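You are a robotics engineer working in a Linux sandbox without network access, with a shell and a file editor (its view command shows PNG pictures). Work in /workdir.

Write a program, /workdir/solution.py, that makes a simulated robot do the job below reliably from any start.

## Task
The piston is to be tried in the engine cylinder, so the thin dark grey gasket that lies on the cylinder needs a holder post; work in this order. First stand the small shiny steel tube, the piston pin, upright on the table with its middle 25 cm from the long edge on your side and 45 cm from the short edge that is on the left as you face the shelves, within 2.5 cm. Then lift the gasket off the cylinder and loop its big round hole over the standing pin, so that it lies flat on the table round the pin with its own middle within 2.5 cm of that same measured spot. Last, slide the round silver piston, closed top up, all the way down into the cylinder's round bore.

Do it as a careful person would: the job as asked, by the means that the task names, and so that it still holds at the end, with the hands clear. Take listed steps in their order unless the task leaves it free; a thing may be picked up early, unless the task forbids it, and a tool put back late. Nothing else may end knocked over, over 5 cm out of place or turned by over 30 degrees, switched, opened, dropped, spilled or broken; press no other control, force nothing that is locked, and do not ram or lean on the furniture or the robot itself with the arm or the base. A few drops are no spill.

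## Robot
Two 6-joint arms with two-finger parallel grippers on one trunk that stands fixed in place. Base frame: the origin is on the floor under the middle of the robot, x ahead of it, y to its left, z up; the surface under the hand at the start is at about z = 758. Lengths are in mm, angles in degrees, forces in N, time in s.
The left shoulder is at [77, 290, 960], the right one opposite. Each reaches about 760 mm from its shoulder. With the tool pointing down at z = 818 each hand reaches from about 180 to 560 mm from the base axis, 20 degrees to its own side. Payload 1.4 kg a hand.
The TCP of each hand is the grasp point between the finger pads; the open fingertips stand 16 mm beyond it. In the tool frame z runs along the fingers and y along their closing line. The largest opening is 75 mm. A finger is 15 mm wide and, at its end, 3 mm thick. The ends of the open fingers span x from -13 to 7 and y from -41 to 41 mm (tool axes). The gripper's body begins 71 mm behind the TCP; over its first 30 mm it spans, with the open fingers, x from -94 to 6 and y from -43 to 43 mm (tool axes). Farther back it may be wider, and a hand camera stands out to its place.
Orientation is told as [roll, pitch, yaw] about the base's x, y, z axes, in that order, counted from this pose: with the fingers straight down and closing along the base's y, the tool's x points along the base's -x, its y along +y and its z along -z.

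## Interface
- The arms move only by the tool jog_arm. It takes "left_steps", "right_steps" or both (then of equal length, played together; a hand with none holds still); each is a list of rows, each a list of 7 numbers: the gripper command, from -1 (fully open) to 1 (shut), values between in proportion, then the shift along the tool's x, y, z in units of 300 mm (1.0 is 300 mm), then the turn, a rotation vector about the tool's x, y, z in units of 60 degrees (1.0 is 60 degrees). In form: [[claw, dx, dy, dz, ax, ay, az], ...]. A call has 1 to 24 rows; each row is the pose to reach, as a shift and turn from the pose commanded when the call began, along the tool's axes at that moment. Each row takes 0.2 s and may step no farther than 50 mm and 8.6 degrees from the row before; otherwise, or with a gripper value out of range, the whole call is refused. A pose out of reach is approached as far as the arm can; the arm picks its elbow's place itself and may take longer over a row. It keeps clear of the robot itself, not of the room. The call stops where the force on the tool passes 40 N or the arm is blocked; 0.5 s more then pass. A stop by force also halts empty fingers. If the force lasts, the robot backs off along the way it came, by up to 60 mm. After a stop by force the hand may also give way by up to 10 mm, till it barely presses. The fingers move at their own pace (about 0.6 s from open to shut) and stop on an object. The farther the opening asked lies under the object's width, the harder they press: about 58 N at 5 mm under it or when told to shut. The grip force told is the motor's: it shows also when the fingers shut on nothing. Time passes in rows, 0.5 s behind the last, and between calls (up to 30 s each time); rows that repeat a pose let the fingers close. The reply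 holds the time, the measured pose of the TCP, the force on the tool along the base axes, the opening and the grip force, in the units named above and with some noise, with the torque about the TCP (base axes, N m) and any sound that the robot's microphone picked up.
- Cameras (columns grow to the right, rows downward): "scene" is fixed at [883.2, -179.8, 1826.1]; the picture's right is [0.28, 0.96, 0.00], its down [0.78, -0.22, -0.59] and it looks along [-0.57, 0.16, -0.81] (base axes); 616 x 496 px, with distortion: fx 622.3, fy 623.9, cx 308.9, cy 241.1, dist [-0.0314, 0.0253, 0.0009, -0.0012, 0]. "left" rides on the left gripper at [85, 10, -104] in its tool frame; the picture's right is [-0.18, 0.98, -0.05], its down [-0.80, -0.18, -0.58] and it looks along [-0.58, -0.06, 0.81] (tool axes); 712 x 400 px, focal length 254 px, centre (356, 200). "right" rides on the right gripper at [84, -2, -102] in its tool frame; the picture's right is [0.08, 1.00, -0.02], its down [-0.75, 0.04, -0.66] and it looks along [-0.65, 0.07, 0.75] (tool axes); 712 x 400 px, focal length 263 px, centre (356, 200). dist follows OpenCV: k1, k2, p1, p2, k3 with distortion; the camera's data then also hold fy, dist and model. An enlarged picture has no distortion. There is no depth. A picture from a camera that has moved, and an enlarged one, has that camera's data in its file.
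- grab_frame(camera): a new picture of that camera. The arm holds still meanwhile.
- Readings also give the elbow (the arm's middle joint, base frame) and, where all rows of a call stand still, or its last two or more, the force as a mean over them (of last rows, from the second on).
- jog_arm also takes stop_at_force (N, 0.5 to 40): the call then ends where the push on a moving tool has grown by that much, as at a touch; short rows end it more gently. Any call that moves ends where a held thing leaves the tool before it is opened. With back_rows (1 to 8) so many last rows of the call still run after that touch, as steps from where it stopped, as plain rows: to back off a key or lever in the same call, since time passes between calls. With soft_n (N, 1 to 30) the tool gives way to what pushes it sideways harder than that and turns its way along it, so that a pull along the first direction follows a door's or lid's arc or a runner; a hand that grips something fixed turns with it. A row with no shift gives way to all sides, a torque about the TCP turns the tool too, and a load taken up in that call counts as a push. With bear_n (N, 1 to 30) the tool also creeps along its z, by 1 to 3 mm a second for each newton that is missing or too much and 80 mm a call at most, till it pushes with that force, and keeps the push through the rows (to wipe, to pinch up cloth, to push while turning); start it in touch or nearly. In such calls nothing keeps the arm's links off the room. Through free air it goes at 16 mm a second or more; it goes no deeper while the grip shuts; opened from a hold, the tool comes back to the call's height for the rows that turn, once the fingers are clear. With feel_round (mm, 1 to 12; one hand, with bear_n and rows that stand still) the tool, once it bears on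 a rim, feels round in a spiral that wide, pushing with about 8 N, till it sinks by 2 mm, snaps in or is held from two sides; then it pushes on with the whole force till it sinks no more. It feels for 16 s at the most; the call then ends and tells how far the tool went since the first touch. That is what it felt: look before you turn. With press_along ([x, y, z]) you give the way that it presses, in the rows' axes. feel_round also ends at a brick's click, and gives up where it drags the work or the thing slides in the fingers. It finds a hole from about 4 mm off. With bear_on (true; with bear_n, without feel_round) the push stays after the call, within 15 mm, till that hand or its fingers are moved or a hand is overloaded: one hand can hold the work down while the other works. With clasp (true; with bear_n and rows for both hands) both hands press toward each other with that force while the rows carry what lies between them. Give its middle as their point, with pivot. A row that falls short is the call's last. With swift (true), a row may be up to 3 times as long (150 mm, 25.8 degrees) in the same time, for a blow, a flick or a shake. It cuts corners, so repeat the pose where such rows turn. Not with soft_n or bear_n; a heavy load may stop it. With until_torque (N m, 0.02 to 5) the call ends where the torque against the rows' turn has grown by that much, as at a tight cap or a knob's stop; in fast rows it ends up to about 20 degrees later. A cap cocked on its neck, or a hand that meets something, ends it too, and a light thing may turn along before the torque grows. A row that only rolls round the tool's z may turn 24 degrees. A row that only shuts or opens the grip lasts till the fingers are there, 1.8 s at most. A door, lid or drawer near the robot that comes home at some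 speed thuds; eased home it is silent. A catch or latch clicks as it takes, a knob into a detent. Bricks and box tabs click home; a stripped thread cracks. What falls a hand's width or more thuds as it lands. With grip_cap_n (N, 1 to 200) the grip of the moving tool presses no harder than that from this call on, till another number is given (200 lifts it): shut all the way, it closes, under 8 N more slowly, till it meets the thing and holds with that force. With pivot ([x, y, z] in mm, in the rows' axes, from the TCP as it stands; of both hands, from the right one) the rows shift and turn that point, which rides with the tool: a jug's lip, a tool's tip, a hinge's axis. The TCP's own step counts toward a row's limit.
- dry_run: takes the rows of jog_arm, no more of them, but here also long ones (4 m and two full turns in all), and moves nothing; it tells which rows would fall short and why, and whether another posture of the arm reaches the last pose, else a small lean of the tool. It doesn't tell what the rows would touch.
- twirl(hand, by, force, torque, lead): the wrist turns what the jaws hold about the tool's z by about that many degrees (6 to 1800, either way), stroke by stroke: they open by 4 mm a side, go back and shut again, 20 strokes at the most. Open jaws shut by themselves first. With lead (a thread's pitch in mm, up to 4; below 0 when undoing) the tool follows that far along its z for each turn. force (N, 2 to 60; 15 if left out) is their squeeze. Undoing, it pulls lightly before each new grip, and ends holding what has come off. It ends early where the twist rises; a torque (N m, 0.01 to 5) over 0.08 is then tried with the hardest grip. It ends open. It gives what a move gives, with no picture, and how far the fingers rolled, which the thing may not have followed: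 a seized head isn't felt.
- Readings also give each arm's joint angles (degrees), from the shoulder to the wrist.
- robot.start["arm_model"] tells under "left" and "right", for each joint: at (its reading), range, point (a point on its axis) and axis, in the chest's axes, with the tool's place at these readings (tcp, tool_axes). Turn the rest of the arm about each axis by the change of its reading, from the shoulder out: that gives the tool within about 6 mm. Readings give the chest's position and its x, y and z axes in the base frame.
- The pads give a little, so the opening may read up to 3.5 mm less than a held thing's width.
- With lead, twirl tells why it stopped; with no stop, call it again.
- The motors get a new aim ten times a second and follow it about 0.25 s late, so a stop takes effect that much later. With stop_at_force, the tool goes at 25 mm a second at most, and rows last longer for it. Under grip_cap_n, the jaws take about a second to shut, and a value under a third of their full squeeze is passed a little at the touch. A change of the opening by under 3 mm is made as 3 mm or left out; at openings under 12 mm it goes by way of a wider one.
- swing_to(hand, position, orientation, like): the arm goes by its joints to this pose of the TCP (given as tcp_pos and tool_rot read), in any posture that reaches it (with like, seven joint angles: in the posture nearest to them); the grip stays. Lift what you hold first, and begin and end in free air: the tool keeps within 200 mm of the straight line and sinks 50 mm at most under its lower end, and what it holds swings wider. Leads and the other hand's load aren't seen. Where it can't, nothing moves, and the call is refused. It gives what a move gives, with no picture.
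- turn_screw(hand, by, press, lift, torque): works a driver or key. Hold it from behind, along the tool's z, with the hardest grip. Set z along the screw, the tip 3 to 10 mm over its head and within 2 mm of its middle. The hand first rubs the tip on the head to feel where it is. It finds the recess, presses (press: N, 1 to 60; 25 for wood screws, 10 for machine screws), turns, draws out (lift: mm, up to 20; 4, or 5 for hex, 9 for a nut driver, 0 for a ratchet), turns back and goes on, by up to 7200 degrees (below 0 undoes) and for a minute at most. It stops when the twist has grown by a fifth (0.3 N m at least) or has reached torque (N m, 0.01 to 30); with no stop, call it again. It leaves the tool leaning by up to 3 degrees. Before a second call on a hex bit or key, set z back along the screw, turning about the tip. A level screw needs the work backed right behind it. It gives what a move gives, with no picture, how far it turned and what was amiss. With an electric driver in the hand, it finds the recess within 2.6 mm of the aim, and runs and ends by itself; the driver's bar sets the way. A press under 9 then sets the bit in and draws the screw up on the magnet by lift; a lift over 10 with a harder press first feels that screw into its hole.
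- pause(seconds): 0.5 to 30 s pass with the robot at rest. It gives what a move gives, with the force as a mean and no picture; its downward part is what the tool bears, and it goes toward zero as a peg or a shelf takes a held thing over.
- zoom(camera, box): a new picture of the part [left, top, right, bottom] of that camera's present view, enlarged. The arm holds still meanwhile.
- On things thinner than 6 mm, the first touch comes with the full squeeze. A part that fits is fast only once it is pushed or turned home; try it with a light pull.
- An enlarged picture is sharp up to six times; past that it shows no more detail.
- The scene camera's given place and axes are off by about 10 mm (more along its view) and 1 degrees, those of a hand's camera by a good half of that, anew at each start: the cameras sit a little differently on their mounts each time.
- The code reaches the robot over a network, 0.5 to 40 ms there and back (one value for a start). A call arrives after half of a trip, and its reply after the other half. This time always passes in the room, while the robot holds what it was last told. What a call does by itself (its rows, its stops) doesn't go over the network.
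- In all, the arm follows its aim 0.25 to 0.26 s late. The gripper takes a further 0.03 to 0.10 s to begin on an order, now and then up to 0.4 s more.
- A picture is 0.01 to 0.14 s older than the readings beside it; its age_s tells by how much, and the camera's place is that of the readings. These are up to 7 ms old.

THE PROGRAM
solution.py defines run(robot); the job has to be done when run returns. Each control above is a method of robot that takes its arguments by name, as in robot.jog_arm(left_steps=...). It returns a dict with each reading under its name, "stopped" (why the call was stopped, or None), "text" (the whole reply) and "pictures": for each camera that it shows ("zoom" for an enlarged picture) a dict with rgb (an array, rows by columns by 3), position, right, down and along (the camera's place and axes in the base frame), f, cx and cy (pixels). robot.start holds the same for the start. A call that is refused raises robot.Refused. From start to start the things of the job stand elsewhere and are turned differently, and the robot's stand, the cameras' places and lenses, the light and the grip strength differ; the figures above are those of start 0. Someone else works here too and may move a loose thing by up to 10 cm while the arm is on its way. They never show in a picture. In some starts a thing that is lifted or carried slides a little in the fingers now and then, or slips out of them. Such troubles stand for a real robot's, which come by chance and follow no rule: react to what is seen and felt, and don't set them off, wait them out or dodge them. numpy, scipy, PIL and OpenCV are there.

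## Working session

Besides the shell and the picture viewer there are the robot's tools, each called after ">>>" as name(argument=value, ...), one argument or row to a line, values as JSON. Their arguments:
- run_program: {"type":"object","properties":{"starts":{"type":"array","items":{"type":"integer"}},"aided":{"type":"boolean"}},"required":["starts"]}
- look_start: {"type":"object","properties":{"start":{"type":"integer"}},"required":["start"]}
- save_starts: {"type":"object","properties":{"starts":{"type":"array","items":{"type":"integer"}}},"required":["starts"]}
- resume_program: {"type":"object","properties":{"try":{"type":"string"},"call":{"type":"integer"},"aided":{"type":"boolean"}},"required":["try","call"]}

Start 0 reads:
time: 0.0
left_tcp_pos: [303.8, 133.3, 962.6]
left_tool_rot: [-0.3, 0.4, -0.2]
left_ft_force: [0.3, -0.2, -0.1]
left_torque: [-0.04, 0.0, 0.02]
left_width: 75.0
left_gripper_force: 0.0
left_joint angles: [29.9, 13.5, 0.0, 93.5, 73.2, 89.5, 29.7]
left_elbow: [130.9, 259.1, 1217.1]
right_tcp_pos: [345.4, -190.3, 962.2]
right_tool_rot: [0.4, 0.0, 0.0]
right_ft_force: [0.2, -0.3, -1.4]
right_torque: [0.05, -0.02, 0.0]
right_width: 75.0
right_gripper_force: 0.1
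right_joint angles: [18.2, 16.4, 0.0, 89.7, 73.7, 89.6, 18.3]
right_elbow: [149.9, -270.1, 1213.0]
chest position: [-0.0, 0.0, 960.2]
chest axes: [[1.0, 0.0, 0.0], [0.0, 1.0, 0.0], [0.0, 0.0, 1.0]]
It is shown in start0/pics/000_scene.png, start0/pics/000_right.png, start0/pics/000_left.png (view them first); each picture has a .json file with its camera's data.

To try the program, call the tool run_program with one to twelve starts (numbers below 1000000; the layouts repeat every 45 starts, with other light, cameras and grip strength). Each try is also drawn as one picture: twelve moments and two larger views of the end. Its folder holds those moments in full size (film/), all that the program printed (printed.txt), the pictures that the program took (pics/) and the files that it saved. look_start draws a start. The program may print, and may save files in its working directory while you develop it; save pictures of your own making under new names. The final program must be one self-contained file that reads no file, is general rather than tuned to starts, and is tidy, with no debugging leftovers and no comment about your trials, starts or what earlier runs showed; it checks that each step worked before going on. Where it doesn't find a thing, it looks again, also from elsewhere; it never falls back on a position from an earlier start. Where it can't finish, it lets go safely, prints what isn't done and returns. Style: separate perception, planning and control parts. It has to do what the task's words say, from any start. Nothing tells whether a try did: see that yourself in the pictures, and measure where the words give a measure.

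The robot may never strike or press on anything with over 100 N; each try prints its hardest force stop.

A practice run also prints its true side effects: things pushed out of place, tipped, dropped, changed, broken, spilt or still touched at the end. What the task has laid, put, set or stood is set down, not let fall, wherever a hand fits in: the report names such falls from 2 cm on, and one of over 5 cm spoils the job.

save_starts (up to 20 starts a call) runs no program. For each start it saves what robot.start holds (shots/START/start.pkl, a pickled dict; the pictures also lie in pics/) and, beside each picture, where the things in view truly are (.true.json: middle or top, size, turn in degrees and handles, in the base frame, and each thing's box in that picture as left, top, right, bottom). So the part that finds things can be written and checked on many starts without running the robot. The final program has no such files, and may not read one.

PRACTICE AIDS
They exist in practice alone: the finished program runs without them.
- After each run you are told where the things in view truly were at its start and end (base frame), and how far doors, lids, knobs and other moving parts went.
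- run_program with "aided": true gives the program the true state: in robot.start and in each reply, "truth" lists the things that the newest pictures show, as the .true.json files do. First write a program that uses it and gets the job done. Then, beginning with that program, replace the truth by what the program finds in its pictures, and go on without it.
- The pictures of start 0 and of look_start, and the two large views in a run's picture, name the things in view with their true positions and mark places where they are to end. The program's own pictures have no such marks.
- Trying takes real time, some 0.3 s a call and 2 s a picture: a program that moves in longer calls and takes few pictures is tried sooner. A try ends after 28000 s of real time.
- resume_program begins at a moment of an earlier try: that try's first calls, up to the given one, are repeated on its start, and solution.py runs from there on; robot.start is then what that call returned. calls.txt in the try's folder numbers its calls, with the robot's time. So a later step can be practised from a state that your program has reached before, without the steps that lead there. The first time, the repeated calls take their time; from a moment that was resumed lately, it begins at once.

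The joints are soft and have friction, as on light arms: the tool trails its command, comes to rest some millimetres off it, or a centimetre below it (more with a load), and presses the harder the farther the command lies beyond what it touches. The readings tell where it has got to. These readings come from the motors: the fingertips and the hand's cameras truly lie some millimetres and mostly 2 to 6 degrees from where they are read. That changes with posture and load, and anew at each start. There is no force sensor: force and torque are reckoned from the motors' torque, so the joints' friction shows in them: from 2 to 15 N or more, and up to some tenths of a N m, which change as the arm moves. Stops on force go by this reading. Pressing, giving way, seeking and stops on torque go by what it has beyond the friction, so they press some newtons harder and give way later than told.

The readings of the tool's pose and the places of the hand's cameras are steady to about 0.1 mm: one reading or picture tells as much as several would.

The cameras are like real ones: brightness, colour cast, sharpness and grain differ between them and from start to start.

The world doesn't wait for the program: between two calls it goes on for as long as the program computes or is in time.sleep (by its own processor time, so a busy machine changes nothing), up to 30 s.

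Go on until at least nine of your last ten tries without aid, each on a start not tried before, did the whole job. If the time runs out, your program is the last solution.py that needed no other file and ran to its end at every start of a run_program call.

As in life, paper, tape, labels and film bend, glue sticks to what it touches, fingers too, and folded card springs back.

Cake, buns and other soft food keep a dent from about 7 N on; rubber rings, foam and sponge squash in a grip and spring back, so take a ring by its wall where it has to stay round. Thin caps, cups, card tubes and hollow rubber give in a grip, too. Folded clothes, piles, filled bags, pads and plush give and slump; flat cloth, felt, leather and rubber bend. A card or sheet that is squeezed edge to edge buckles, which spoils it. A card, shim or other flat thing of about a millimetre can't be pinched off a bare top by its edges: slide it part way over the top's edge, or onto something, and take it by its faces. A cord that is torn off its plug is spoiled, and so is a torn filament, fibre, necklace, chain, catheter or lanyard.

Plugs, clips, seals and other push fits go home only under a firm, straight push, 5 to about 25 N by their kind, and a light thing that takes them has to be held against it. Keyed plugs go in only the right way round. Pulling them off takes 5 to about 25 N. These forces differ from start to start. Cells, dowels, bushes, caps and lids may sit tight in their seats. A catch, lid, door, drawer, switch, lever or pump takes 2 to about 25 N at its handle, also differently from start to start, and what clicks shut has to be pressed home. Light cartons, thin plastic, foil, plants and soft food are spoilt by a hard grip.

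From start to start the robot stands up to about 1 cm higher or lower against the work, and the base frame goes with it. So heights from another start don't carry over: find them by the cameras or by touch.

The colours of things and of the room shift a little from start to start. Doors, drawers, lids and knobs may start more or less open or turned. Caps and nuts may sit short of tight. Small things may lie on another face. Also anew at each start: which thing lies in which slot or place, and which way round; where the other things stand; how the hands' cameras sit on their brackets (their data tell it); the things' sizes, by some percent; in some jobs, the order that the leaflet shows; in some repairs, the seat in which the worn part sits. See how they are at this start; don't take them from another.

```bash
cd /workdir && ls -laR . | head -50 && cat start0/pics/*.json && nproc && free -g && python3 -c "import cv2, scipy, numpy; print(cv2.__version__, scipy.__version__, numpy.__version__)"
```

```text
.:
total 16
drwxr-xr-x  4 agent agent 4096 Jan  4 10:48 .
drwxr-xr-x 22 root  root  4096 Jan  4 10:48 ..
drwxr-xr-x  2 agent agent 4096 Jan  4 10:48 pics
drwxr-xr-x  3 agent agent 4096 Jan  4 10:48 start0

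./pics:
total 8
drwxr-xr-x 2 agent agent 4096 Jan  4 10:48 .
drwxr-xr-x 4 agent agent 4096 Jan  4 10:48 ..

./start0:
total 12
drwxr-xr-x 3 agent agent 4096 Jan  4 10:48 .
drwxr-xr-x 4 agent agent 4096 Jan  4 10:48 ..
drwxr-xr-x 2 agent agent 4096 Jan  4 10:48 pics

./start0/pics:
total 1272
drwxr-xr-x 2 agent agent   4096 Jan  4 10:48 .
drwxr-xr-x 3 agent agent   4096 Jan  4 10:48 ..
-rw-r--r-- 1 agent agent    195 Jan  1  1970 000_left.json
-rw-r--r-- 1 agent agent 425746 Jan  1  1970 000_left.png
-rw-r--r-- 1 agent agent    193 Jan  1  1970 000_right.json
-rw-r--r-- 1 agent agent 447584 Jan  1  1970 000_right.png
-rw-r--r-- 1 agent agent    273 Jan  1  1970 000_scene.json
-rw-r--r-- 1 agent agent 403213 Jan  1  1970 000_scene.png
{"position": [219.7, 143.8, 1066.6], "right": [0.1852, 0.9816, 0.048], "down": [0.7989, -0.1788, 0.5743], "along": [0.5722, -0.068, -0.8173], "f": 253.6, "cx": 356.0, "cy": 200.0, "age_s": 0.104}{"position": [262.7, -192.8, 1064.5], "right": [-0.0763, 0.9966, 0.029], "down": [0.753, 0.0385, 0.6569], "along": [0.6536, 0.072, -0.7534], "f": 262.9, "cx": 356.0, "cy": 200.0, "age_s": 0.09}{"position": [883.2, -179.8, 1826.1], "right": [0.2764, 0.961, 0.0], "down": [0.7773, -0.2236, -0.588], "along": [-0.5651, 0.1626, -0.8088], "f": 622.3, "cx": 308.9, "cy": 241.1, "fy": 623.9, "dist": [-0.0314, 0.0253, 0.0009, -0.0012, 0], "model": "radial", "age_s": 0.075}2
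               total        used        free      shared  buff/cache   available
Mem:               3           0           3           0           0           3
Swap:              0           0           0
4.12.0 1.16.1 2.3.5
```

View /workdir/start0/pics/000_scene.png

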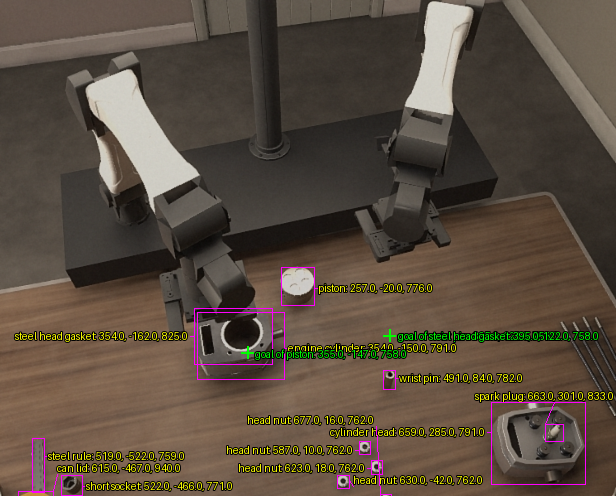

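View /workdir/start0/pics/000_right.png

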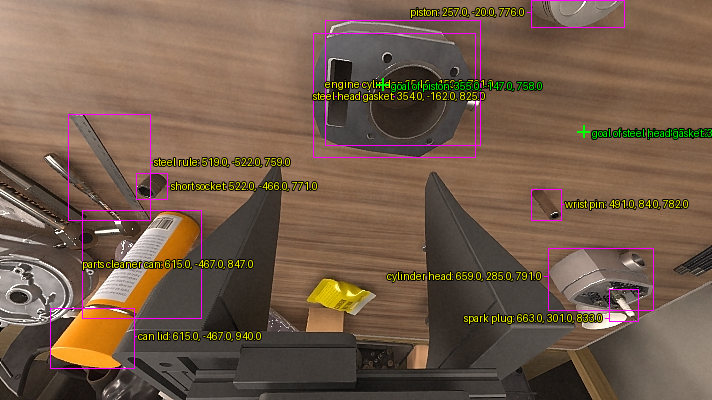

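View /workdir/start0/pics/000_left.png

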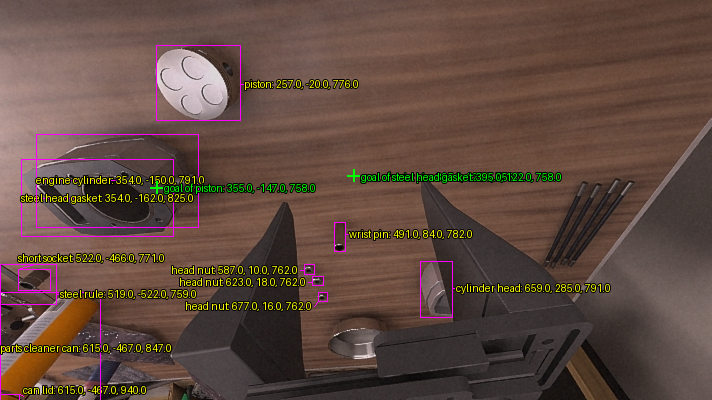

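>>> save_starts(
  starts=[0,1,2,3,4,5,6,7,8,9,10,11,12,13,14,15,16,17,18,19],
)

```text
shots/0: start.pkl, pics/000_scene.true.json, pics/000_right.true.json, pics/000_left.true.json
shots/1: start.pkl, pics/000_scene.true.json, pics/000_right.true.json, pics/000_left.true.json
shots/2: start.pkl, pics/000_scene.true.json, pics/000_right.true.json, pics/000_left.true.json
shots/3: start.pkl, pics/000_scene.true.json, pics/000_right.true.json, pics/000_left.true.json
shots/4: start.pkl, pics/000_scene.true.json, pics/000_right.true.json, pics/000_left.true.json
shots/5: start.pkl, pics/000_scene.true.json, pics/000_right.true.json, pics/000_left.true.json
shots/6: start.pkl, pics/000_scene.true.json, pics/000_right.true.json, pics/000_left.true.json
shots/7: start.pkl, pics/000_scene.true.json, pics/000_right.true.json, pics/000_left.true.json
shots/8: start.pkl, pics/000_scene.true.json, pics/000_right.true.json, pics/000_left.true.json
shots/9: start.pkl, pics/000_scene.true.json, pics/000_right.true.json, pics/000_left.true.json
shots/10: start.pkl, pics/000_scene.true.json, pics/000_right.true.json, pics/000_left.true.json
shots/11: start.pkl, pics/000_scene.true.json, pics/000_right.true.json, pics/000_left.true.json
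shots/12: start.pkl, pics/000_scene.true.json, pics/000_right.true.json, pics/000_left.true.json
shots/13: start.pkl, pics/000_scene.true.json, pics/000_right.true.json, pics/000_left.true.json
shots/14: start.pkl, pics/000_scene.true.json, pics/000_right.true.json, pics/000_left.true.json
shots/15: start.pkl, pics/000_scene.true.json, pics/000_right.true.json, pics/000_left.true.json
shots/16: start.pkl, pics/000_scene.true.json, pics/000_right.true.json, pics/000_left.true.json
shots/17: start.pkl, pics/000_scene.true.json, pics/000_right.true.json, pics/000_left.true.json
shots/18: start.pkl, pics/000_scene.true.json, pics/000_right.true.json, pics/000_left.true.json
shots/19: start.pkl, pics/000_scene.true.json, pics/000_right.true.json, pics/000_left.true.json
```

```bash
cd /workdir && ls shots/0 shots/0/pics && cat shots/0/pics/000_scene.true.json && python3 -c "
import pickle
s=pickle.load(open('shots/0/start.pkl','rb'))
for k,v in s.items():
    if k=='pictures':
        for c,p in v.items():
            print(c,{a:(b.shape if hasattr(b,'shape') else b) for a,b in p.items()})
    else: print(k,':',v)
"
```

```text
shots/0:
pics
start.pkl

shots/0/pics:
000_left.json
000_left.png
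000_left.true.json
000_right.json
000_right.png
000_right.true.json
000_scene.json
000_scene.png
000_scene.true.json
{"time_s": 0.0, "things": [{"name": "wrist pin", "centre": [491.0, 84.0, 782.0], "size": [15.0, 14.0, 49.0], "yaw": 175.0, "tilt": 0, "foot_top_z": [757.0, 806.0], "box": [383, 370, 395, 389]}, {"name": "folding table top", "top": [580.0, -342.0, 758.0], "size": [1770.0, 870.0], "yaw": -92.0}, {"name": "steel head gasket", "centre": [354.0, -162.0, 825.0], "size": [135.0, 103.0, 1.0], "yaw": -92.0, "tilt": 0, "foot_top_z": [824.0, 826.0], "box": [194, 308, 272, 364]}, {"name": "piston", "centre": [257.0, -20.0, 776.0], "size": [64.0, 64.0, 38.0], "yaw": -75.0, "tilt": 0, "foot_top_z": [758.0, 795.0], "box": [281, 267, 314, 305]}, {"name": "cylinder bore", "top": [355.0, -147.0, 758.0], "size": [64.0, 64.0], "yaw": -104.0}, {"name": "engine cylinder", "centre": [354.0, -150.0, 791.0], "size": [154.0, 104.0, 67.0], "yaw": -92.0, "tilt": 0, "foot_top_z": [757.0, 824.0], "box": [197, 312, 284, 379]}, {"name": "head nut", "centre": [587.0, 10.0, 762.0], "size": [19.0, 17.0, 8.0], "yaw": 36.0, "tilt": 0, "foot_top_z": [757.0, 766.0], "box": [359, 441, 370, 454]}, {"name": "head nut", "centre": [630.0, -42.0, 762.0], "size": [19.0, 17.0, 8.0], "yaw": -28.0, "tilt": 0, "foot_top_z": [757.0, 766.0], "box": [337, 475, 349, 488]}, {"name": "short socket", "centre": [522.0, -466.0, 771.0], "size": [25.0, 23.0, 28.0], "yaw": -119.0, "tilt": 0, "foot_top_z": [757.0, 785.0], "box": [61, 475, 82, 495]}, {"name": "can lid", "centre": [615.0, -467.0, 940.0], "size": [67.0, 66.0, 42.0], "yaw": -17.0, "tilt": 0, "foot_top_z": [919.0, 961.0], "box": [18, 491, 53, 499]}, {"name": "head nut", "centre": [623.0, 18.0, 762.0], "size": [19.0, 17.0, 8.0], "yaw": -30.0, "tilt": 0, "foot_top_z":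 [757.0, 766.0], "box": [371, 460, 382, 474]}, {"name": "parts cleaner can", "centre": [615.0, -467.0, 847.0], "size": [66.0, 66.0, 180.0], "yaw": -17.0, "tilt": 0, "foot_top_z": [757.0, 937.0]}, {"name": "spark plug", "centre": [663.0, 301.0, 833.0], "size": [17.0, 15.0, 53.0], "yaw": -102.0, "tilt": 0, "foot_top_z": [806.0, 859.0], "box": [545, 424, 563, 441]}, {"name": "steel rule", "centre": [519.0, -522.0, 759.0], "size": [182.0, 17.0, 2.0], "yaw": 180.0, "tilt": 0, "foot_top_z": [757.0, 760.0], "box": [32, 438, 44, 492]}, {"name": "cylinder head", "centre": [659.0, 285.0, 791.0], "size": [131.0, 129.0, 67.0], "yaw": -102.0, "tilt": 0, "foot_top_z": [757.0, 825.0], "box": [491, 402, 585, 484]}, {"name": "head nut", "centre": [677.0, 16.0, 762.0], "size": [19.0, 17.0, 8.0], "yaw": -128.0, "tilt": 0, "foot_top_z": [757.0, 766.0], "box": [380, 494, 391, 499]}]}stopped : None
text : time: 0.0
left_tcp_pos: [303.8, 133.3, 962.6]
left_tool_rot: [-0.3, 0.4, -0.2]
left_ft_force: [0.3, -0.2, -0.1]
left_torque: [-0.04, 0.0, 0.02]
left_width: 75.0
left_gripper_force: 0.0
left_joint angles: [29.9, 13.5, 0.0, 93.5, 73.2, 89.5, 29.7]
left_elbow: [130.9, 259.1, 1217.1]
right_tcp_pos: [345.4, -190.3, 962.2]
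right_tool_rot: [0.4, 0.0, 0.0]
right_ft_force: [0.2, -0.3, -1.4]
right_torque: [0.05, -0.02, 0.0]
right_width: 75.0
right_gripper_force: 0.1
right_joint angles: [18.2, 16.4, 0.0, 89.7, 73.7, 89.6, 18.3]
right_elbow: [149.9, -270.1, 1213.0]
chest position: [-0.0, 0.0, 960.2]
chest axes: [[1.0, 0.0, 0.0], [0.0, 1.0, 0.0], [0.0, 0.0, 1.0]]
time : 0.0
left_tcp_pos : [303.8, 133.3, 962.6]
left_tool_rot : [-0.3, 0.4, -0.2]
left_ft_force : [0.3, -0.2, -0.1]
left_torque : [-0.04, 0.0, 0.02]
left_width : 75.0
left_gripper_force : 0.0
left_joint angles : [29.9, 13.5, 0.0, 93.5, 73.2, 89.5, 29.7]
left_elbow : [130.9, 259.1, 1217.1]
right_tcp_pos : [345.4, -190.3, 962.2]
right_tool_rot : [0.4, 0.0, 0.0]
right_ft_force : [0.2, -0.3, -1.4]
right_torque : [0.05, -0.02, 0.0]
right_width : 75.0
right_gripper_force : 0.1
right_joint angles : [18.2, 16.4, 0.0, 89.7, 73.7, 89.6, 18.3]
right_elbow : [149.9, -270.1, 1213.0]
chest position : [-0.0, 0.0, 960.2]
chest axes : [[1.0, 0.0, 0.0], [0.0, 1.0, 0.0], [0.0, 0.0, 1.0]]
scene {'position': (3,), 'right': (3,), 'down': (3,), 'along': (3,), 'f': 622.3, 'cx': 308.9, 'cy': 241.1, 'fy': 623.9, 'dist': (5,), 'model': 'radial', 'age_s': 0.075, 'rgb': (496, 616, 3)}
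right {'position': (3,), 'right': (3,), 'down': (3,), 'along': (3,), 'f': 262.9, 'cx': 356.0, 'cy': 200.0, 'age_s': 0.09, 'rgb': (400, 712, 3)}
left {'position': (3,), 'right': (3,), 'down': (3,), 'along': (3,), 'f': 253.6, 'cx': 356.0, 'cy': 200.0, 'age_s': 0.104, 'rgb': (400, 712, 3)}
arm_model : {'left': {'at': [29.86, 13.5, 0.0, 93.47, 73.21, 89.55, 29.66], 'range': [[-148.0, 173.0], [-88.0, 118.0], [0.0, 0.0], [2.0, 175.0], [-88.0, 88.0], [2.0, 178.0], [-118.0, 118.0]], 'point': [[60.0, 300.0, -40.9], [77.3, 290.0, 0.0], [77.3, 290.0, 0.0], [130.8, 259.3, 256.7], [349.2, 133.9, 242.6], [383.2, 114.4, 168.5], [348.8, 133.9, 133.3]], 'axis': [[0.0, 0.0, -1.0], [0.4979, 0.8672, 0.0], [0.0, 0.0, 0.0], [0.4979, 0.8672, 0.0], [0.4979, 0.8672, 0.0], [0.8672, -0.4979, -0.003], [0.0066, 0.0054, 1.0]], 'slides': [False, False, False, False, False, False, False], 'tcp': [303.9, 133.3, 2.6], 'tool_axes': [[-1.0, 0.0036, 0.0065], [0.0036, 1.0, -0.0054], [-0.0066, -0.0054, -1.0]]}, 'right': {'at': [18.25, 16.44, 0.0, 89.74, 73.75, 89.62, 18.26], 'range': [[-148.0, 173.0], [-88.0, 118.0], [0.0, 0.0], [2.0, 175.0], [-88.0, 88.0], [2.0, 178.0], [-118.0, 118.0]], 'point': [[60.0, -300.0, -40.9], [79.0, -293.7, 0.0], [79.0, -293.7, 0.0], [149.9, -270.3, 253.2], [389.3, -191.4, 242.6], [426.9, -179.0, 168.7], [389.3, -191.1, 133.3]], 'axis': [[0.0, 0.0, 1.0], [-0.3132, 0.9497, 0.0], [0.0, 0.0, 0.0], [-0.3132, 0.9497, 0.0], [-0.3132, 0.9497, 0.0], [-0.9497, -0.3132, -0.0014], [-0.0007, 0.0068, -1.0]], 'slides': [False, False, False, False, False, False, False], 'tcp': [345.3, -190.2, 2.3], 'tool_axes': [[-1.0, 0.0002, 0.0007], [0.0002, 1.0, 0.0068], [-0.0007, 0.0068, -1.0]]}}
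```

>>> save_starts(
  starts=[20,21,22,23,24,25,26,27,28,29],
)

```text
shots/20: start.pkl, pics/000_scene.true.json, pics/000_right.true.json, pics/000_left.true.json
shots/21: start.pkl, 
shots/22: start.pkl, pics/000_scene.true.json, pics/000_right.true.json, pics/000_left.true.json
shots/23: start.pkl, pics/000_scene.true.json, pics/000_right.true.json, pics/000_left.true.json
shots/24: start.pkl, pics/000_scene.true.json, pics/000_right.true.json, pics/000_left.true.json
shots/25: start.pkl, pics/000_scene.true.json, pics/000_right.true.json, pics/000_left.true.json
shots/26: start.pkl, pics/000_scene.true.json, pics/000_right.true.json, pics/000_left.true.json
shots/27: start.pkl, pics/000_scene.true.json, pics/000_right.true.json, pics/000_left.true.json
shots/28: start.pkl, pics/000_scene.true.json, pics/000_right.true.json, pics/000_left.true.json
shots/29: start.pkl, pics/000_scene.true.json, pics/000_right.true.json, pics/000_left.true.json
```

```bash
cd /workdir && cat > summ.py <<'E'
import json,glob,pickle,numpy as np,sys
for s in range(30):
    T={}
    for c in ['scene','left','right']:
        try: d=json.load(open(f'shots/{s}/pics/000_{c}.true.json'))
        except: continue
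        for t in d['things']: T.setdefault(t['name'],t)
    if not T: continue
    st=pickle.load(open(f'shots/{s}/start.pkl','rb'))
    print(s,'L',st['left_tcp_pos'],'R',st['right_tcp_pos'],'cam',st['pictures']['scene']['position'])
    for n in ['folding table top','wrist pin','piston','steel head gasket','engine cylinder','cylinder bore']:
        t=T.get(n)
        if t: print('    ',n,t.get('centre',t.get('top')),t['size'],t['yaw'],t.get('tilt'),t.get('foot_top_z'))
        else: print('    ',n,None)
E
python3 summ.py
```

```text
0 L [303.8, 133.3, 962.6] R [345.4, -190.3, 962.2] cam [ 883.2 -179.8 1826.1]
     folding table top [580.0, -342.0, 758.0] [1770.0, 870.0] -92.0 None None
     wrist pin [491.0, 84.0, 782.0] [15.0, 14.0, 49.0] 175.0 0 [757.0, 806.0]
     piston [257.0, -20.0, 776.0] [64.0, 64.0, 38.0] -75.0 0 [758.0, 795.0]
     steel head gasket [354.0, -162.0, 825.0] [135.0, 103.0, 1.0] -92.0 0 [824.0, 826.0]
     engine cylinder [354.0, -150.0, 791.0] [154.0, 104.0, 67.0] -92.0 0 [757.0, 824.0]
     cylinder bore [355.0, -147.0, 758.0] [64.0, 64.0] -104.0 None None
1 L [257.7, 470.8, 992.0] R [319.0, -96.5, 969.8] cam [ 817.4  552.3 1401. ]
     folding table top [652.0, -284.0, 767.0] [1770.0, 870.0] -89.0 None None
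     wrist pin [534.0, 172.0, 790.0] [15.0, 14.0, 47.0] 7.0 0 [767.0, 813.0]
     piston [221.0, -44.0, 787.0] [68.0, 68.0, 41.0] 81.0 0 [767.0, 807.0]
     steel head gasket [414.0, -117.0, 839.0] [132.0, 101.0, 1.0] -89.0 0 [838.0, 839.0]
     engine cylinder [414.0, -105.0, 802.0] [165.0, 111.0, 71.0] -89.0 0 [767.0, 838.0]
     cylinder bore [414.0, -102.0, 767.0] [69.0, 69.0] -101.0 None None
2 L [221.7, 504.8, 967.3] R [269.6, -35.4, 969.0] cam [ 488.9  798.7 1469. ]
     folding table top [640.0, -211.0, 767.0] [1770.0, 870.0] -87.0 None None
     wrist pin [601.0, 271.0, 789.0] [14.0, 13.0, 44.0] -133.0 0 [767.0, 812.0]
     piston [270.0, 47.0, 786.0] [64.0, 64.0, 38.0] 162.0 0 [767.0, 806.0]
     steel head gasket [495.0, -17.0, 835.0] [128.0, 99.0, 1.0] -87.0 0 [835.0, 836.0]
     engine cylinder [495.0, -5.0, 801.0] [155.0, 105.0, 67.0] -87.0 0 [767.0, 835.0]
     cylinder bore [494.0, -2.0, 768.0] [64.0, 64.0] -99.0 None None
3 L [270.3, 449.8, 1019.2] R [303.9, -133.3, 966.5] cam [ 539.4  656.7 1583.4]
     folding table top [656.0, -358.0, 764.0] [1770.0, 870.0] -95.0 None None
     wrist pin [568.0, 140.0, 788.0] [14.0, 14.0, 46.0] 146.0 0 [764.0, 811.0]
     piston [274.0, -42.0, 783.0] [63.0, 63.0, 37.0] 51.0 0 [764.0, 802.0]
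     steel head gasket [499.0, -175.0, 831.0] [131.0, 101.0, 1.0] -95.0 0 [830.0, 832.0]
     engine cylinder [500.0, -163.0, 797.0] [152.0, 103.0, 66.0] -95.0 0 [764.0, 830.0]
     cylinder bore [500.0, -160.0, 765.0] [63.0, 63.0] -107.0 None None
4 L [272.3, 452.0, 956.3] R [307.8, -127.3, 958.1] cam [  15.4  711.5 1827.2]
     folding table top [610.0, -339.0, 754.0] [1770.0, 870.0] -96.0 None None
     wrist pin [728.0, 71.0, 777.0] [14.0, 13.0, 47.0] 168.0 0 [754.0, 801.0]
     piston [408.0, -41.0, 775.0] [70.0, 70.0, 42.0] 124.0 0 [754.0, 795.0]
     steel head gasket [570.0, -163.0, 828.0] [127.0, 98.0, 1.0] -96.0 0 [827.0, 828.0]
     engine cylinder [572.0, -152.0, 790.0] [169.0, 114.0, 73.0] -96.0 0 [754.0, 827.0]
     cylinder bore [572.0, -148.0, 754.0] [70.0, 70.0] -108.0 None None
5 L [320.4, 91.8, 966.5] R [297.7, -150.3, 992.4] cam [ 878.    91.  1521.8]
     folding table top [665.0, -264.0, 761.0] [1770.0, 870.0] -89.0 None None
     wrist pin [633.0, 35.0, 786.0] [16.0, 15.0, 50.0] -96.0 0 [761.0, 811.0]
     piston [433.0, -142.0, 781.0] [67.0, 67.0, 40.0] 64.0 0 [761.0, 801.0]
     steel head gasket [607.0, -97.0, 832.0] [135.0, 103.0, 1.0] -89.0 0 [831.0, 833.0]
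     engine cylinder [607.0, -84.0, 796.0] [162.0, 109.0, 70.0] -89.0 0 [761.0, 831.0]
     cylinder bore [607.0, -81.0, 762.0] [67.0, 67.0] -101.0 None None
6 L [263.0, 458.7, 996.1] R [346.7, -185.6, 965.5] cam [1055.   389.7 1849.5]
     folding table top [653.0, -293.0, 762.0] [1770.0, 870.0] -90.0 None None
     wrist pin [643.0, 97.0, 785.0] [16.0, 15.0, 47.0] -174.0 0 [762.0, 809.0]
     piston [272.0, -107.0, 781.0] [64.0, 64.0, 38.0] -47.0 0 [762.0, 800.0]
     steel head gasket [518.0, -88.0, 829.0] [134.0, 103.0, 1.0] -90.0 0 [828.0, 830.0]
     engine cylinder [518.0, -75.0, 795.0] [154.0, 104.0, 67.0] -90.0 0 [762.0, 828.0]
     cylinder bore [518.0, -72.0, 762.0] [64.0, 64.0] -102.0 None None
7 L [262.9, 460.4, 962.6] R [347.3, -186.6, 963.9] cam [ 875.4   62.4 1546.8]
     folding table top None
     wrist pin [559.0, 77.0, 786.0] [14.0, 14.0, 43.0] -150.0 0 [764.0, 808.0]
     piston [428.0, -216.0, 783.0] [63.0, 63.0, 37.0] 31.0 0 [764.0, 802.0]
     steel head gasket [504.0, -45.0, 831.0] [137.0, 105.0, 1.0] -48.0 0 [830.0, 831.0]
     engine cylinder [495.0, -35.0, 797.0] [152.0, 103.0, 66.0] -48.0 0 [764.0, 830.0]
     cylinder bore [493.0, -33.0, 765.0] [63.0, 63.0] -60.0 None None
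8 L [297.3, 149.8, 1007.9] R [311.0, -122.6, 963.5] cam [ 969.9  296.  1420. ]
     folding table top [676.0, -278.0, 763.0] [1770.0, 870.0] -90.0 None None
     wrist pin [670.0, 195.0, 785.0] [14.0, 14.0, 44.0] 144.0 0 [763.0, 807.0]
     piston [435.0, -16.0, 782.0] [65.0, 65.0, 39.0] 121.0 0 [763.0, 802.0]
     steel head gasket [639.0, -108.0, 832.0] [128.0, 98.0, 1.0] -90.0 0 [831.0, 832.0]
     engine cylinder [639.0, -96.0, 797.0] [157.0, 106.0, 68.0] -90.0 0 [763.0, 831.0]
     cylinder bore None
9 L [269.1, 458.0, 962.8] R [252.2, -100.2, 1009.1] cam [ 782.5 -348.6 1416.4]
     folding table top [625.0, -284.0, 761.0] [1770.0, 870.0] -94.0 None None
     wrist pin [518.0, 128.0, 784.0] [14.0, 13.0, 47.0] -164.0 0 [761.0, 808.0]
     piston [273.0, -184.0, 781.0] [70.0, 70.0, 41.0] -97.0 0 [761.0, 802.0]
     steel head gasket [451.0, -101.0, 834.0] [133.0, 102.0, 1.0] -94.0 0 [833.0, 835.0]
     engine cylinder [451.0, -90.0, 797.0] [169.0, 114.0, 73.0] -94.0 0 [761.0, 833.0]
     cylinder bore [452.0, -86.0, 761.0] [70.0, 70.0] -106.0 None None
10 L [274.6, 450.3, 955.7] R [334.6, -207.4, 988.3] cam [1007.9   11.6 1515.4]
     folding table top [561.0, -366.0, 756.0] [1770.0, 870.0] -97.0 None None
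     wrist pin [570.0, 122.0, 779.0] [14.0, 13.0, 46.0] 70.0 0 [756.0, 802.0]
     piston [413.0, -22.0, 775.0] [65.0, 65.0, 38.0] 128.0 0 [756.0, 794.0]
     steel head gasket [539.0, -193.0, 824.0] [135.0, 104.0, 1.0] -97.0 0 [823.0, 825.0]
     engine cylinder [540.0, -181.0, 790.0] [156.0, 105.0, 67.0] -97.0 0 [756.0, 823.0]
     cylinder bore [540.0, -178.0, 756.0] [65.0, 65.0] -109.0 None None
11 L [286.5, 270.4, 1013.5] R [269.1, -47.1, 958.1] cam [1284.7   82.7 1674.6]
     folding table top [708.0, -174.0, 756.0] [1770.0, 870.0] -83.0 None None
     wrist pin [675.0, 301.0, 779.0] [15.0, 14.0, 45.0] -178.0 0 [756.0, 802.0]
     piston [302.0, 98.0, 775.0] [64.0, 64.0, 38.0] -59.0 0 [756.0, 794.0]
     steel head gasket [549.0, 29.0, 823.0] [129.0, 99.0, 1.0] -83.0 0 [822.0, 824.0]
     engine cylinder [548.0, 41.0, 789.0] [153.0, 104.0, 66.0] -83.0 0 [756.0, 822.0]
     cylinder bore None
12 L [291.7, 417.7, 968.4] R [323.6, -230.0, 1029.8] cam [ 304.2  571.8 1628. ]
     folding table top [625.0, -377.0, 769.0] [1770.0, 870.0] -96.0 None None
     wrist pin [615.0, -74.0, 791.0] [14.0, 14.0, 44.0] -71.0 0 [769.0, 813.0]
     piston [368.0, -176.0, 790.0] [71.0, 71.0, 42.0] -80.0 0 [769.0, 811.0]
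     steel head gasket [555.0, -199.0, 844.0] [132.0, 102.0, 1.0] -96.0 0 [843.0, 845.0]
     engine cylinder [556.0, -187.0, 806.0] [172.0, 116.0, 74.0] -96.0 0 [769.0, 843.0]
     cylinder bore [556.0, -183.0, 770.0] [71.0, 71.0] -108.0 None None
13 L [288.9, 167.1, 998.5] R [319.1, -93.6, 957.0] cam [  99.8  949.7 1606.3]
     folding table top [653.0, -231.0, 758.0] [1770.0, 870.0] -89.0 None None
     wrist pin [607.0, 188.0, 779.0] [14.0, 13.0, 43.0] -150.0 0 [757.0, 801.0]
     piston [272.0, 44.0, 777.0] [68.0, 68.0, 40.0] 137.0 0 [758.0, 797.0]
     steel head gasket [514.0, -29.0, 829.0] [130.0, 100.0, 1.0] -89.0 0 [828.0, 829.0]
     engine cylinder [513.0, -17.0, 793.0] [163.0, 110.0, 70.0] -89.0 0 [757.0, 828.0]
     cylinder bore None
14 L [343.9, 195.5, 973.5] R [266.2, -63.4, 973.4] cam [ 842.2  444.6 1452.5]
     folding table top [621.0, -226.0, 768.0] [1770.0, 870.0] -88.0 None None
     wrist pin [642.0, 228.0, 792.0] [15.0, 15.0, 50.0] 172.0 0 [767.0, 817.0]
     piston [364.0, -5.0, 787.0] [65.0, 65.0, 39.0] 171.0 0 [767.0, 806.0]
     steel head gasket [559.0, -58.0, 836.0] [138.0, 106.0, 1.0] -88.0 0 [836.0, 837.0]
     engine cylinder [558.0, -46.0, 802.0] [158.0, 107.0, 68.0] -88.0 0 [767.0, 836.0]
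     cylinder bore None
15 L [318.6, 102.6, 964.8] R [341.2, -194.5, 964.4] cam [ 939.5 -123.6 1801.5]
     folding table top [603.0, -370.0, 759.0] [1770.0, 870.0] -95.0 None None
     wrist pin [466.0, -24.0, 784.0] [15.0, 14.0, 49.0] -144.0 0 [759.0, 808.0]
     piston [226.0, -102.0, 779.0] [67.0, 67.0, 40.0] 104.0 0 [759.0, 799.0]
     steel head gasket [429.0, -184.0, 830.0] [130.0, 100.0, 1.0] -95.0 0 [829.0, 831.0]
     engine cylinder [430.0, -173.0, 794.0] [163.0, 110.0, 70.0] -95.0 0 [759.0, 829.0]
     cylinder bore None
16 L [308.3, 125.0, 996.8] R [301.2, -140.7, 1001.6] cam [ 903.2  147.1 1341. ]
     folding table top [618.0, -261.0, 761.0] [1770.0, 870.0] -87.0 None None
     wrist pin [550.0, 21.0, 785.0] [16.0, 15.0, 48.0] -46.0 0 [761.0, 809.0]
     piston [258.0, -123.0, 782.0] [72.0, 72.0, 43.0] -147.0 0 [761.0, 803.0]
     steel head gasket [408.0, -102.0, 836.0] [136.0, 104.0, 1.0] -87.0 0 [836.0, 837.0]
     engine cylinder [408.0, -90.0, 798.0] [173.0, 117.0, 75.0] -87.0 0 [761.0, 836.0]
     cylinder bore None
17 L [271.4, 449.0, 1013.0] R [295.2, -149.9, 988.8] cam [1040.1  399.6 1420.9]
     folding table top [666.0, -313.0, 766.0] [1770.0, 870.0] -90.0 None None
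     wrist pin [612.0, 130.0, 788.0] [14.0, 13.0, 45.0] -179.0 0 [766.0, 811.0]
     piston [371.0, -154.0, 787.0] [69.0, 69.0, 41.0] 113.0 0 [766.0, 807.0]
     steel head gasket [583.0, -143.0, 839.0] [136.0, 105.0, 1.0] -90.0 0 [838.0, 840.0]
     engine cylinder [583.0, -131.0, 802.0] [168.0, 113.0, 72.0] -90.0 0 [766.0, 838.0]
     cylinder bore [583.0, -127.0, 766.0] [70.0, 70.0] -102.0 None None
18 L [356.1, 174.9, 955.4] R [295.3, -153.8, 996.2] cam [ 917.    56.9 1324.3]
     folding table top [637.0, -247.0, 751.0] [1770.0, 870.0] -86.0 None None
     wrist pin [549.0, 2.0, 774.0] [14.0, 13.0, 45.0] 68.0 0 [751.0, 796.0]
     piston [287.0, -17.0, 771.0] [68.0, 68.0, 40.0] -113.0 0 [751.0, 791.0]
     steel head gasket [409.0, -90.0, 823.0] [131.0, 100.0, 1.0] -86.0 0 [822.0, 823.0]
     engine cylinder [408.0, -79.0, 786.0] [165.0, 111.0, 71.0] -86.0 0 [751.0, 822.0]
     cylinder bore None
19 L [325.2, 225.0, 954.8] R [324.8, -80.7, 955.2] cam [ 260.  -610.6 1333. ]
     folding table top [679.0, -257.0, 755.0] [1770.0, 870.0] -90.0 None None
     wrist pin [536.0, 105.0, 777.0] [16.0, 15.0, 44.0] 0.0 0 [755.0, 799.0]
     piston [252.0, 3.0, 774.0] [64.0, 64.0, 38.0] 25.0 0 [755.0, 793.0]
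     steel head gasket [544.0, -31.0, 822.0] [137.0, 105.0, 1.0] -90.0 0 [822.0, 823.0]
     engine cylinder [543.0, -18.0, 789.0] [153.0, 104.0, 66.0] -90.0 0 [755.0, 822.0]
     cylinder bore None
20 L [292.5, 160.1, 1030.1] R [308.5, -126.4, 965.3] cam [ 864.7  347.  1318.9]
     folding table top [696.0, -203.0, 762.0] [1770.0, 870.0] -84.0 None None
     wrist pin [461.0, 62.0, 785.0] [14.0, 14.0, 46.0] -99.0 0 [762.0, 808.0]
     piston [313.0, -93.0, 782.0] [65.0, 65.0, 39.0] -135.0 0 [762.0, 801.0]
     steel head gasket [488.0, -53.0, 831.0] [128.0, 98.0, 1.0] -84.0 0 [830.0, 832.0]
     engine cylinder [487.0, -42.0, 796.0] [157.0, 106.0, 68.0] -84.0 0 [762.0, 830.0]
     cylinder bore None
22 L [264.6, 462.2, 966.4] R [349.4, -184.2, 968.2] cam [ 987.9  587.5 1324.8]
     folding table top [616.0, -312.0, 765.0] [1770.0, 870.0] -91.0 None None
     wrist pin [699.0, 123.0, 789.0] [14.0, 13.0, 46.0] 2.0 0 [765.0, 812.0]
     piston [413.0, -18.0, 785.0] [67.0, 67.0, 40.0] 18.0 0 [765.0, 805.0]
     steel head gasket [523.0, -140.0, 836.0] [138.0, 106.0, 1.0] -91.0 0 [835.0, 837.0]
     engine cylinder [524.0, -128.0, 800.0] [162.0, 109.0, 70.0] -91.0 0 [765.0, 835.0]
     cylinder bore [524.0, -125.0, 766.0] [67.0, 67.0] -103.0 None None
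23 L [356.5, 222.2, 965.2] R [322.0, -89.6, 965.0] cam [ 909.9  376.9 1472.3]
     folding table top [699.0, -176.0, 763.0] [1770.0, 870.0] -84.0 None None
     wrist pin [706.0, 200.0, 786.0] [15.0, 14.0, 46.0] 12.0 0 [763.0, 809.0]
     piston [392.0, 121.0, 782.0] [65.0, 65.0, 39.0] 16.0 0 [763.0, 801.0]
     steel head gasket [518.0, -25.0, 831.0] [137.0, 106.0, 1.0] -84.0 0 [831.0, 832.0]
     engine cylinder [517.0, -12.0, 797.0] [157.0, 106.0, 68.0] -84.0 0 [763.0, 831.0]
     cylinder bore None
24 L [308.4, 123.6, 958.0] R [333.1, -209.6, 985.5] cam [1066.3   24.2 1337.4]
     folding table top [744.0, -298.0, 756.0] [1770.0, 870.0] -84.0 None None
     wrist pin [556.0, -6.0, 779.0] [15.0, 14.0, 46.0] -77.0 0 [755.0, 802.0]
     piston [308.0, -152.0, 776.0] [68.0, 68.0, 40.0] -110.0 0 [755.0, 796.0]
     steel head gasket [627.0, -140.0, 827.0] [136.0, 105.0, 1.0] -84.0 0 [826.0, 828.0]
     engine cylinder [626.0, -128.0, 791.0] [164.0, 111.0, 71.0] -84.0 0 [756.0, 826.0]
     cylinder bore None
25 L [294.0, 157.3, 1026.9] R [311.6, -114.4, 962.4] cam [ 841.1   41.1 1451.3]
     folding table top [657.0, -219.0, 757.0] [1770.0, 870.0] -86.0 None None
     wrist pin [455.0, 119.0, 781.0] [15.0, 14.0, 49.0] -2.0 0 [757.0, 806.0]
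     piston [297.0, -134.0, 778.0] [71.0, 71.0, 42.0] 21.0 0 [757.0, 799.0]
     steel head gasket [509.0, -17.0, 832.0] [128.0, 98.0, 1.0] -86.0 0 [831.0, 832.0]
     engine cylinder [508.0, -6.0, 794.0] [171.0, 116.0, 74.0] -86.0 0 [757.0, 831.0]
     cylinder bore None
26 L [295.4, 154.8, 1020.1] R [265.8, -57.8, 966.3] cam [ 748.1  254.8 1572.2]
     folding table top [681.0, -197.0, 767.0] [1770.0, 870.0] -85.0 None None
     wrist pin [626.0, 93.0, 788.0] [15.0, 15.0, 43.0] -61.0 0 [767.0, 809.0]
     piston [311.0, -20.0, 788.0] [71.0, 71.0, 42.0] -41.0 0 [767.0, 809.0]
     steel head gasket [575.0, -36.0, 842.0] [129.0, 99.0, 1.0] -85.0 0 [841.0, 843.0]
     engine cylinder [574.0, -25.0, 804.0] [172.0, 116.0, 74.0] -85.0 0 [767.0, 841.0]
     cylinder bore [574.0, -21.0, 767.0] [72.0, 72.0] -97.0 None None
27 L [263.5, 462.8, 998.8] R [357.0, -166.9, 955.4] cam [ 392.8  533.8 1629. ]
     folding table top [824.0, -6.0, 756.0] [1770.0, 870.0] -48.0 None None
     wrist pin [433.0, 128.0, 777.0] [16.0, 15.0, 43.0] 147.0 0 [756.0, 799.0]
     piston [481.0, -226.0, 775.0] [64.0, 64.0, 38.0] 34.0 0 [756.0, 794.0]
     steel head gasket [523.0, -49.0, 824.0] [129.0, 99.0, 1.0] -48.0 0 [823.0, 825.0]
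     engine cylinder [515.0, -41.0, 790.0] [155.0, 105.0, 67.0] -48.0 0 [756.0, 823.0]
     cylinder bore [513.0, -38.0, 756.0] [64.0, 64.0] -60.0 None None
28 L [338.3, 203.7, 956.9] R [311.3, -116.9, 957.2] cam [-208.8  510.7 1319.6]
     folding table top [624.0, -207.0, 755.0] [1770.0, 870.0] -85.0 None None
     wrist pin [488.0, 178.0, 778.0] [16.0, 15.0, 46.0] 137.0 0 [755.0, 801.0]
     piston [240.0, -85.0, 774.0] [65.0, 65.0, 38.0] -178.0 0 [755.0, 793.0]
     steel head gasket [357.0, -60.0, 823.0] [138.0, 106.0, 1.0] -85.0 0 [822.0, 824.0]
     engine cylinder [356.0, -48.0, 789.0] [156.0, 106.0, 68.0] -85.0 0 [755.0, 822.0]
     cylinder bore [356.0, -44.0, 755.0] [65.0, 65.0] -97.0 None None
29 L [316.3, 96.8, 952.5] R [297.1, -151.0, 1002.9] cam [1081.7 -157.8 1383.4]
     folding table top [646.0, -376.0, 752.0] [1770.0, 870.0] -95.0 None None
     wrist pin [736.0, 45.0, 774.0] [14.0, 13.0, 43.0] -173.0 0 [752.0, 795.0]
     piston [429.0, -69.0, 771.0] [65.0, 65.0, 38.0] -116.0 0 [752.0, 791.0]
     steel head gasket [602.0, -201.0, 820.0] [129.0, 99.0, 1.0] -95.0 0 [820.0, 821.0]
     engine cylinder [603.0, -190.0, 786.0] [156.0, 105.0, 67.0] -95.0 0 [752.0, 820.0]
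     cylinder bore None
```

```bash
cd /workdir && ls -la shots/21 shots/21/pics; python3 -c "
import pickle
s=pickle.load(open('shots/21/start.pkl','rb')); print(s.keys() if hasattr(s,'keys') else s); print(s.get('text'))"
cat > mont.py <<'E'
import sys,cv2,numpy as np
def mont(files,out,cols=3,scale=1.0,labels=None):
    ims=[]
    for i,f in enumerate(files):
        im=cv2.imread(f) if isinstance(f,str) else f.copy()
        if im is None: continue
        if scale!=1: im=cv2.resize(im,None,fx=scale,fy=scale,interpolation=cv2.INTER_AREA)
        lab=labels[i] if labels else (f[-40:] if isinstance(f,str) else str(i))
        cv2.putText(im,lab,(5,15),cv2.FONT_HERSHEY_SIMPLEX,0.45,(0,255,255),1)
        ims.append(im)
    h=max(i.shape[0] for i in ims);w=max(i.shape[1] for i in ims)
    rows=(len(ims)+cols-1)//cols
    M=np.zeros((rows*h,cols*w,3),np.uint8)
    for k,im in enumerate(ims):
        M[k//cols*h:k//cols*h+im.shape[0],k%cols*w:k%cols*w+im.shape[1]]=im
    cv2.imwrite(out,M)
if __name__=='__main__':
    mont(sys.argv[4:],sys.argv[1],int(sys.argv[2]),float(sys.argv[3]))
E
mkdir -p v; python3 mont.py v/a.png 3 1 shots/{1,2,3,4,5,6,7,8,9}/pics/000_scene.png;python3 mont.py v/b.png 3 1 shots/{10,11,12,13,14,15,16,17,18}/pics/000_scene.png; python3 mont.py v/c.png 3 1 shots/{19,20,22,23,24,25,27,28,29}/pics/000_scene.png
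```

```text
shots/21:
total 2584
drwxr-xr-x  3 agent agent    4096 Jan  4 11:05 .
drwxr-xr-x 32 agent agent    4096 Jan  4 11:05 ..
drwxr-xr-x  2 agent agent    4096 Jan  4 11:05 pics
-rw-r--r--  1 agent agent 2630111 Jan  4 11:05 start.pkl

shots/21/pics:
total 1236
drwxr-xr-x 2 agent agent   4096 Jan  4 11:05 .
drwxr-xr-x 3 agent agent   4096 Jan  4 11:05 ..
-rw-r--r-- 1 agent agent    197 Jan  1  1970 000_left.json
-rw-r--r-- 1 agent agent 444455 Jan  1  1970 000_left.png
-rw-r--r-- 1 agent agent    197 Jan  1  1970 000_right.json
-rw-r--r-- 1 agent agent 389943 Jan  1  1970 000_right.png
-rw-r--r-- 1 agent agent    273 Jan  1  1970 000_scene.json
-rw-r--r-- 1 agent agent 402197 Jan  1  1970 000_scene.png
dict_keys(['stopped', 'text', 'time', 'left_tcp_pos', 'left_tool_rot', 'left_ft_force', 'left_torque', 'left_width', 'left_gripper_force', 'left_joint angles', 'left_elbow', 'right_tcp_pos', 'right_tool_rot', 'right_ft_force', 'right_torque', 'right_width', 'right_gripper_force', 'right_joint angles', 'right_elbow', 'chest position', 'chest axes', 'pictures', 'arm_model'])
time: 0.0
left_tcp_pos: [310.0, 119.9, 999.0]
left_tool_rot: [-0.4, 0.1, -0.2]
left_ft_force: [-0.2, -0.1, -0.3]
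left_torque: [0.02, -0.03, 0.0]
left_width: 75.1
left_gripper_force: 0.1
left_joint angles: [31.3, 16.1, 0.0, 81.8, 81.9, 89.6, 31.1]
left_elbow: [140.0, 251.0, 1214.0]
right_tcp_pos: [316.4, -103.6, 960.1]
right_tool_rot: [0.6, 0.0, 0.1]
right_ft_force: [0.4, 0.6, -0.4]
right_torque: [-0.02, -0.01, -0.02]
right_width: 75.1
right_gripper_force: 0.1
right_joint angles: [33.0, 18.9, 0.0, 87.0, 73.8, 89.5, 32.9]
right_elbow: [147.9, -242.9, 1210.0]
chest position: [-0.1, -0.2, 959.8]
chest axes: [[1.0, 0.0, 0.0], [0.0, 1.0, 0.0], [0.0, 0.0, 1.0]]
```

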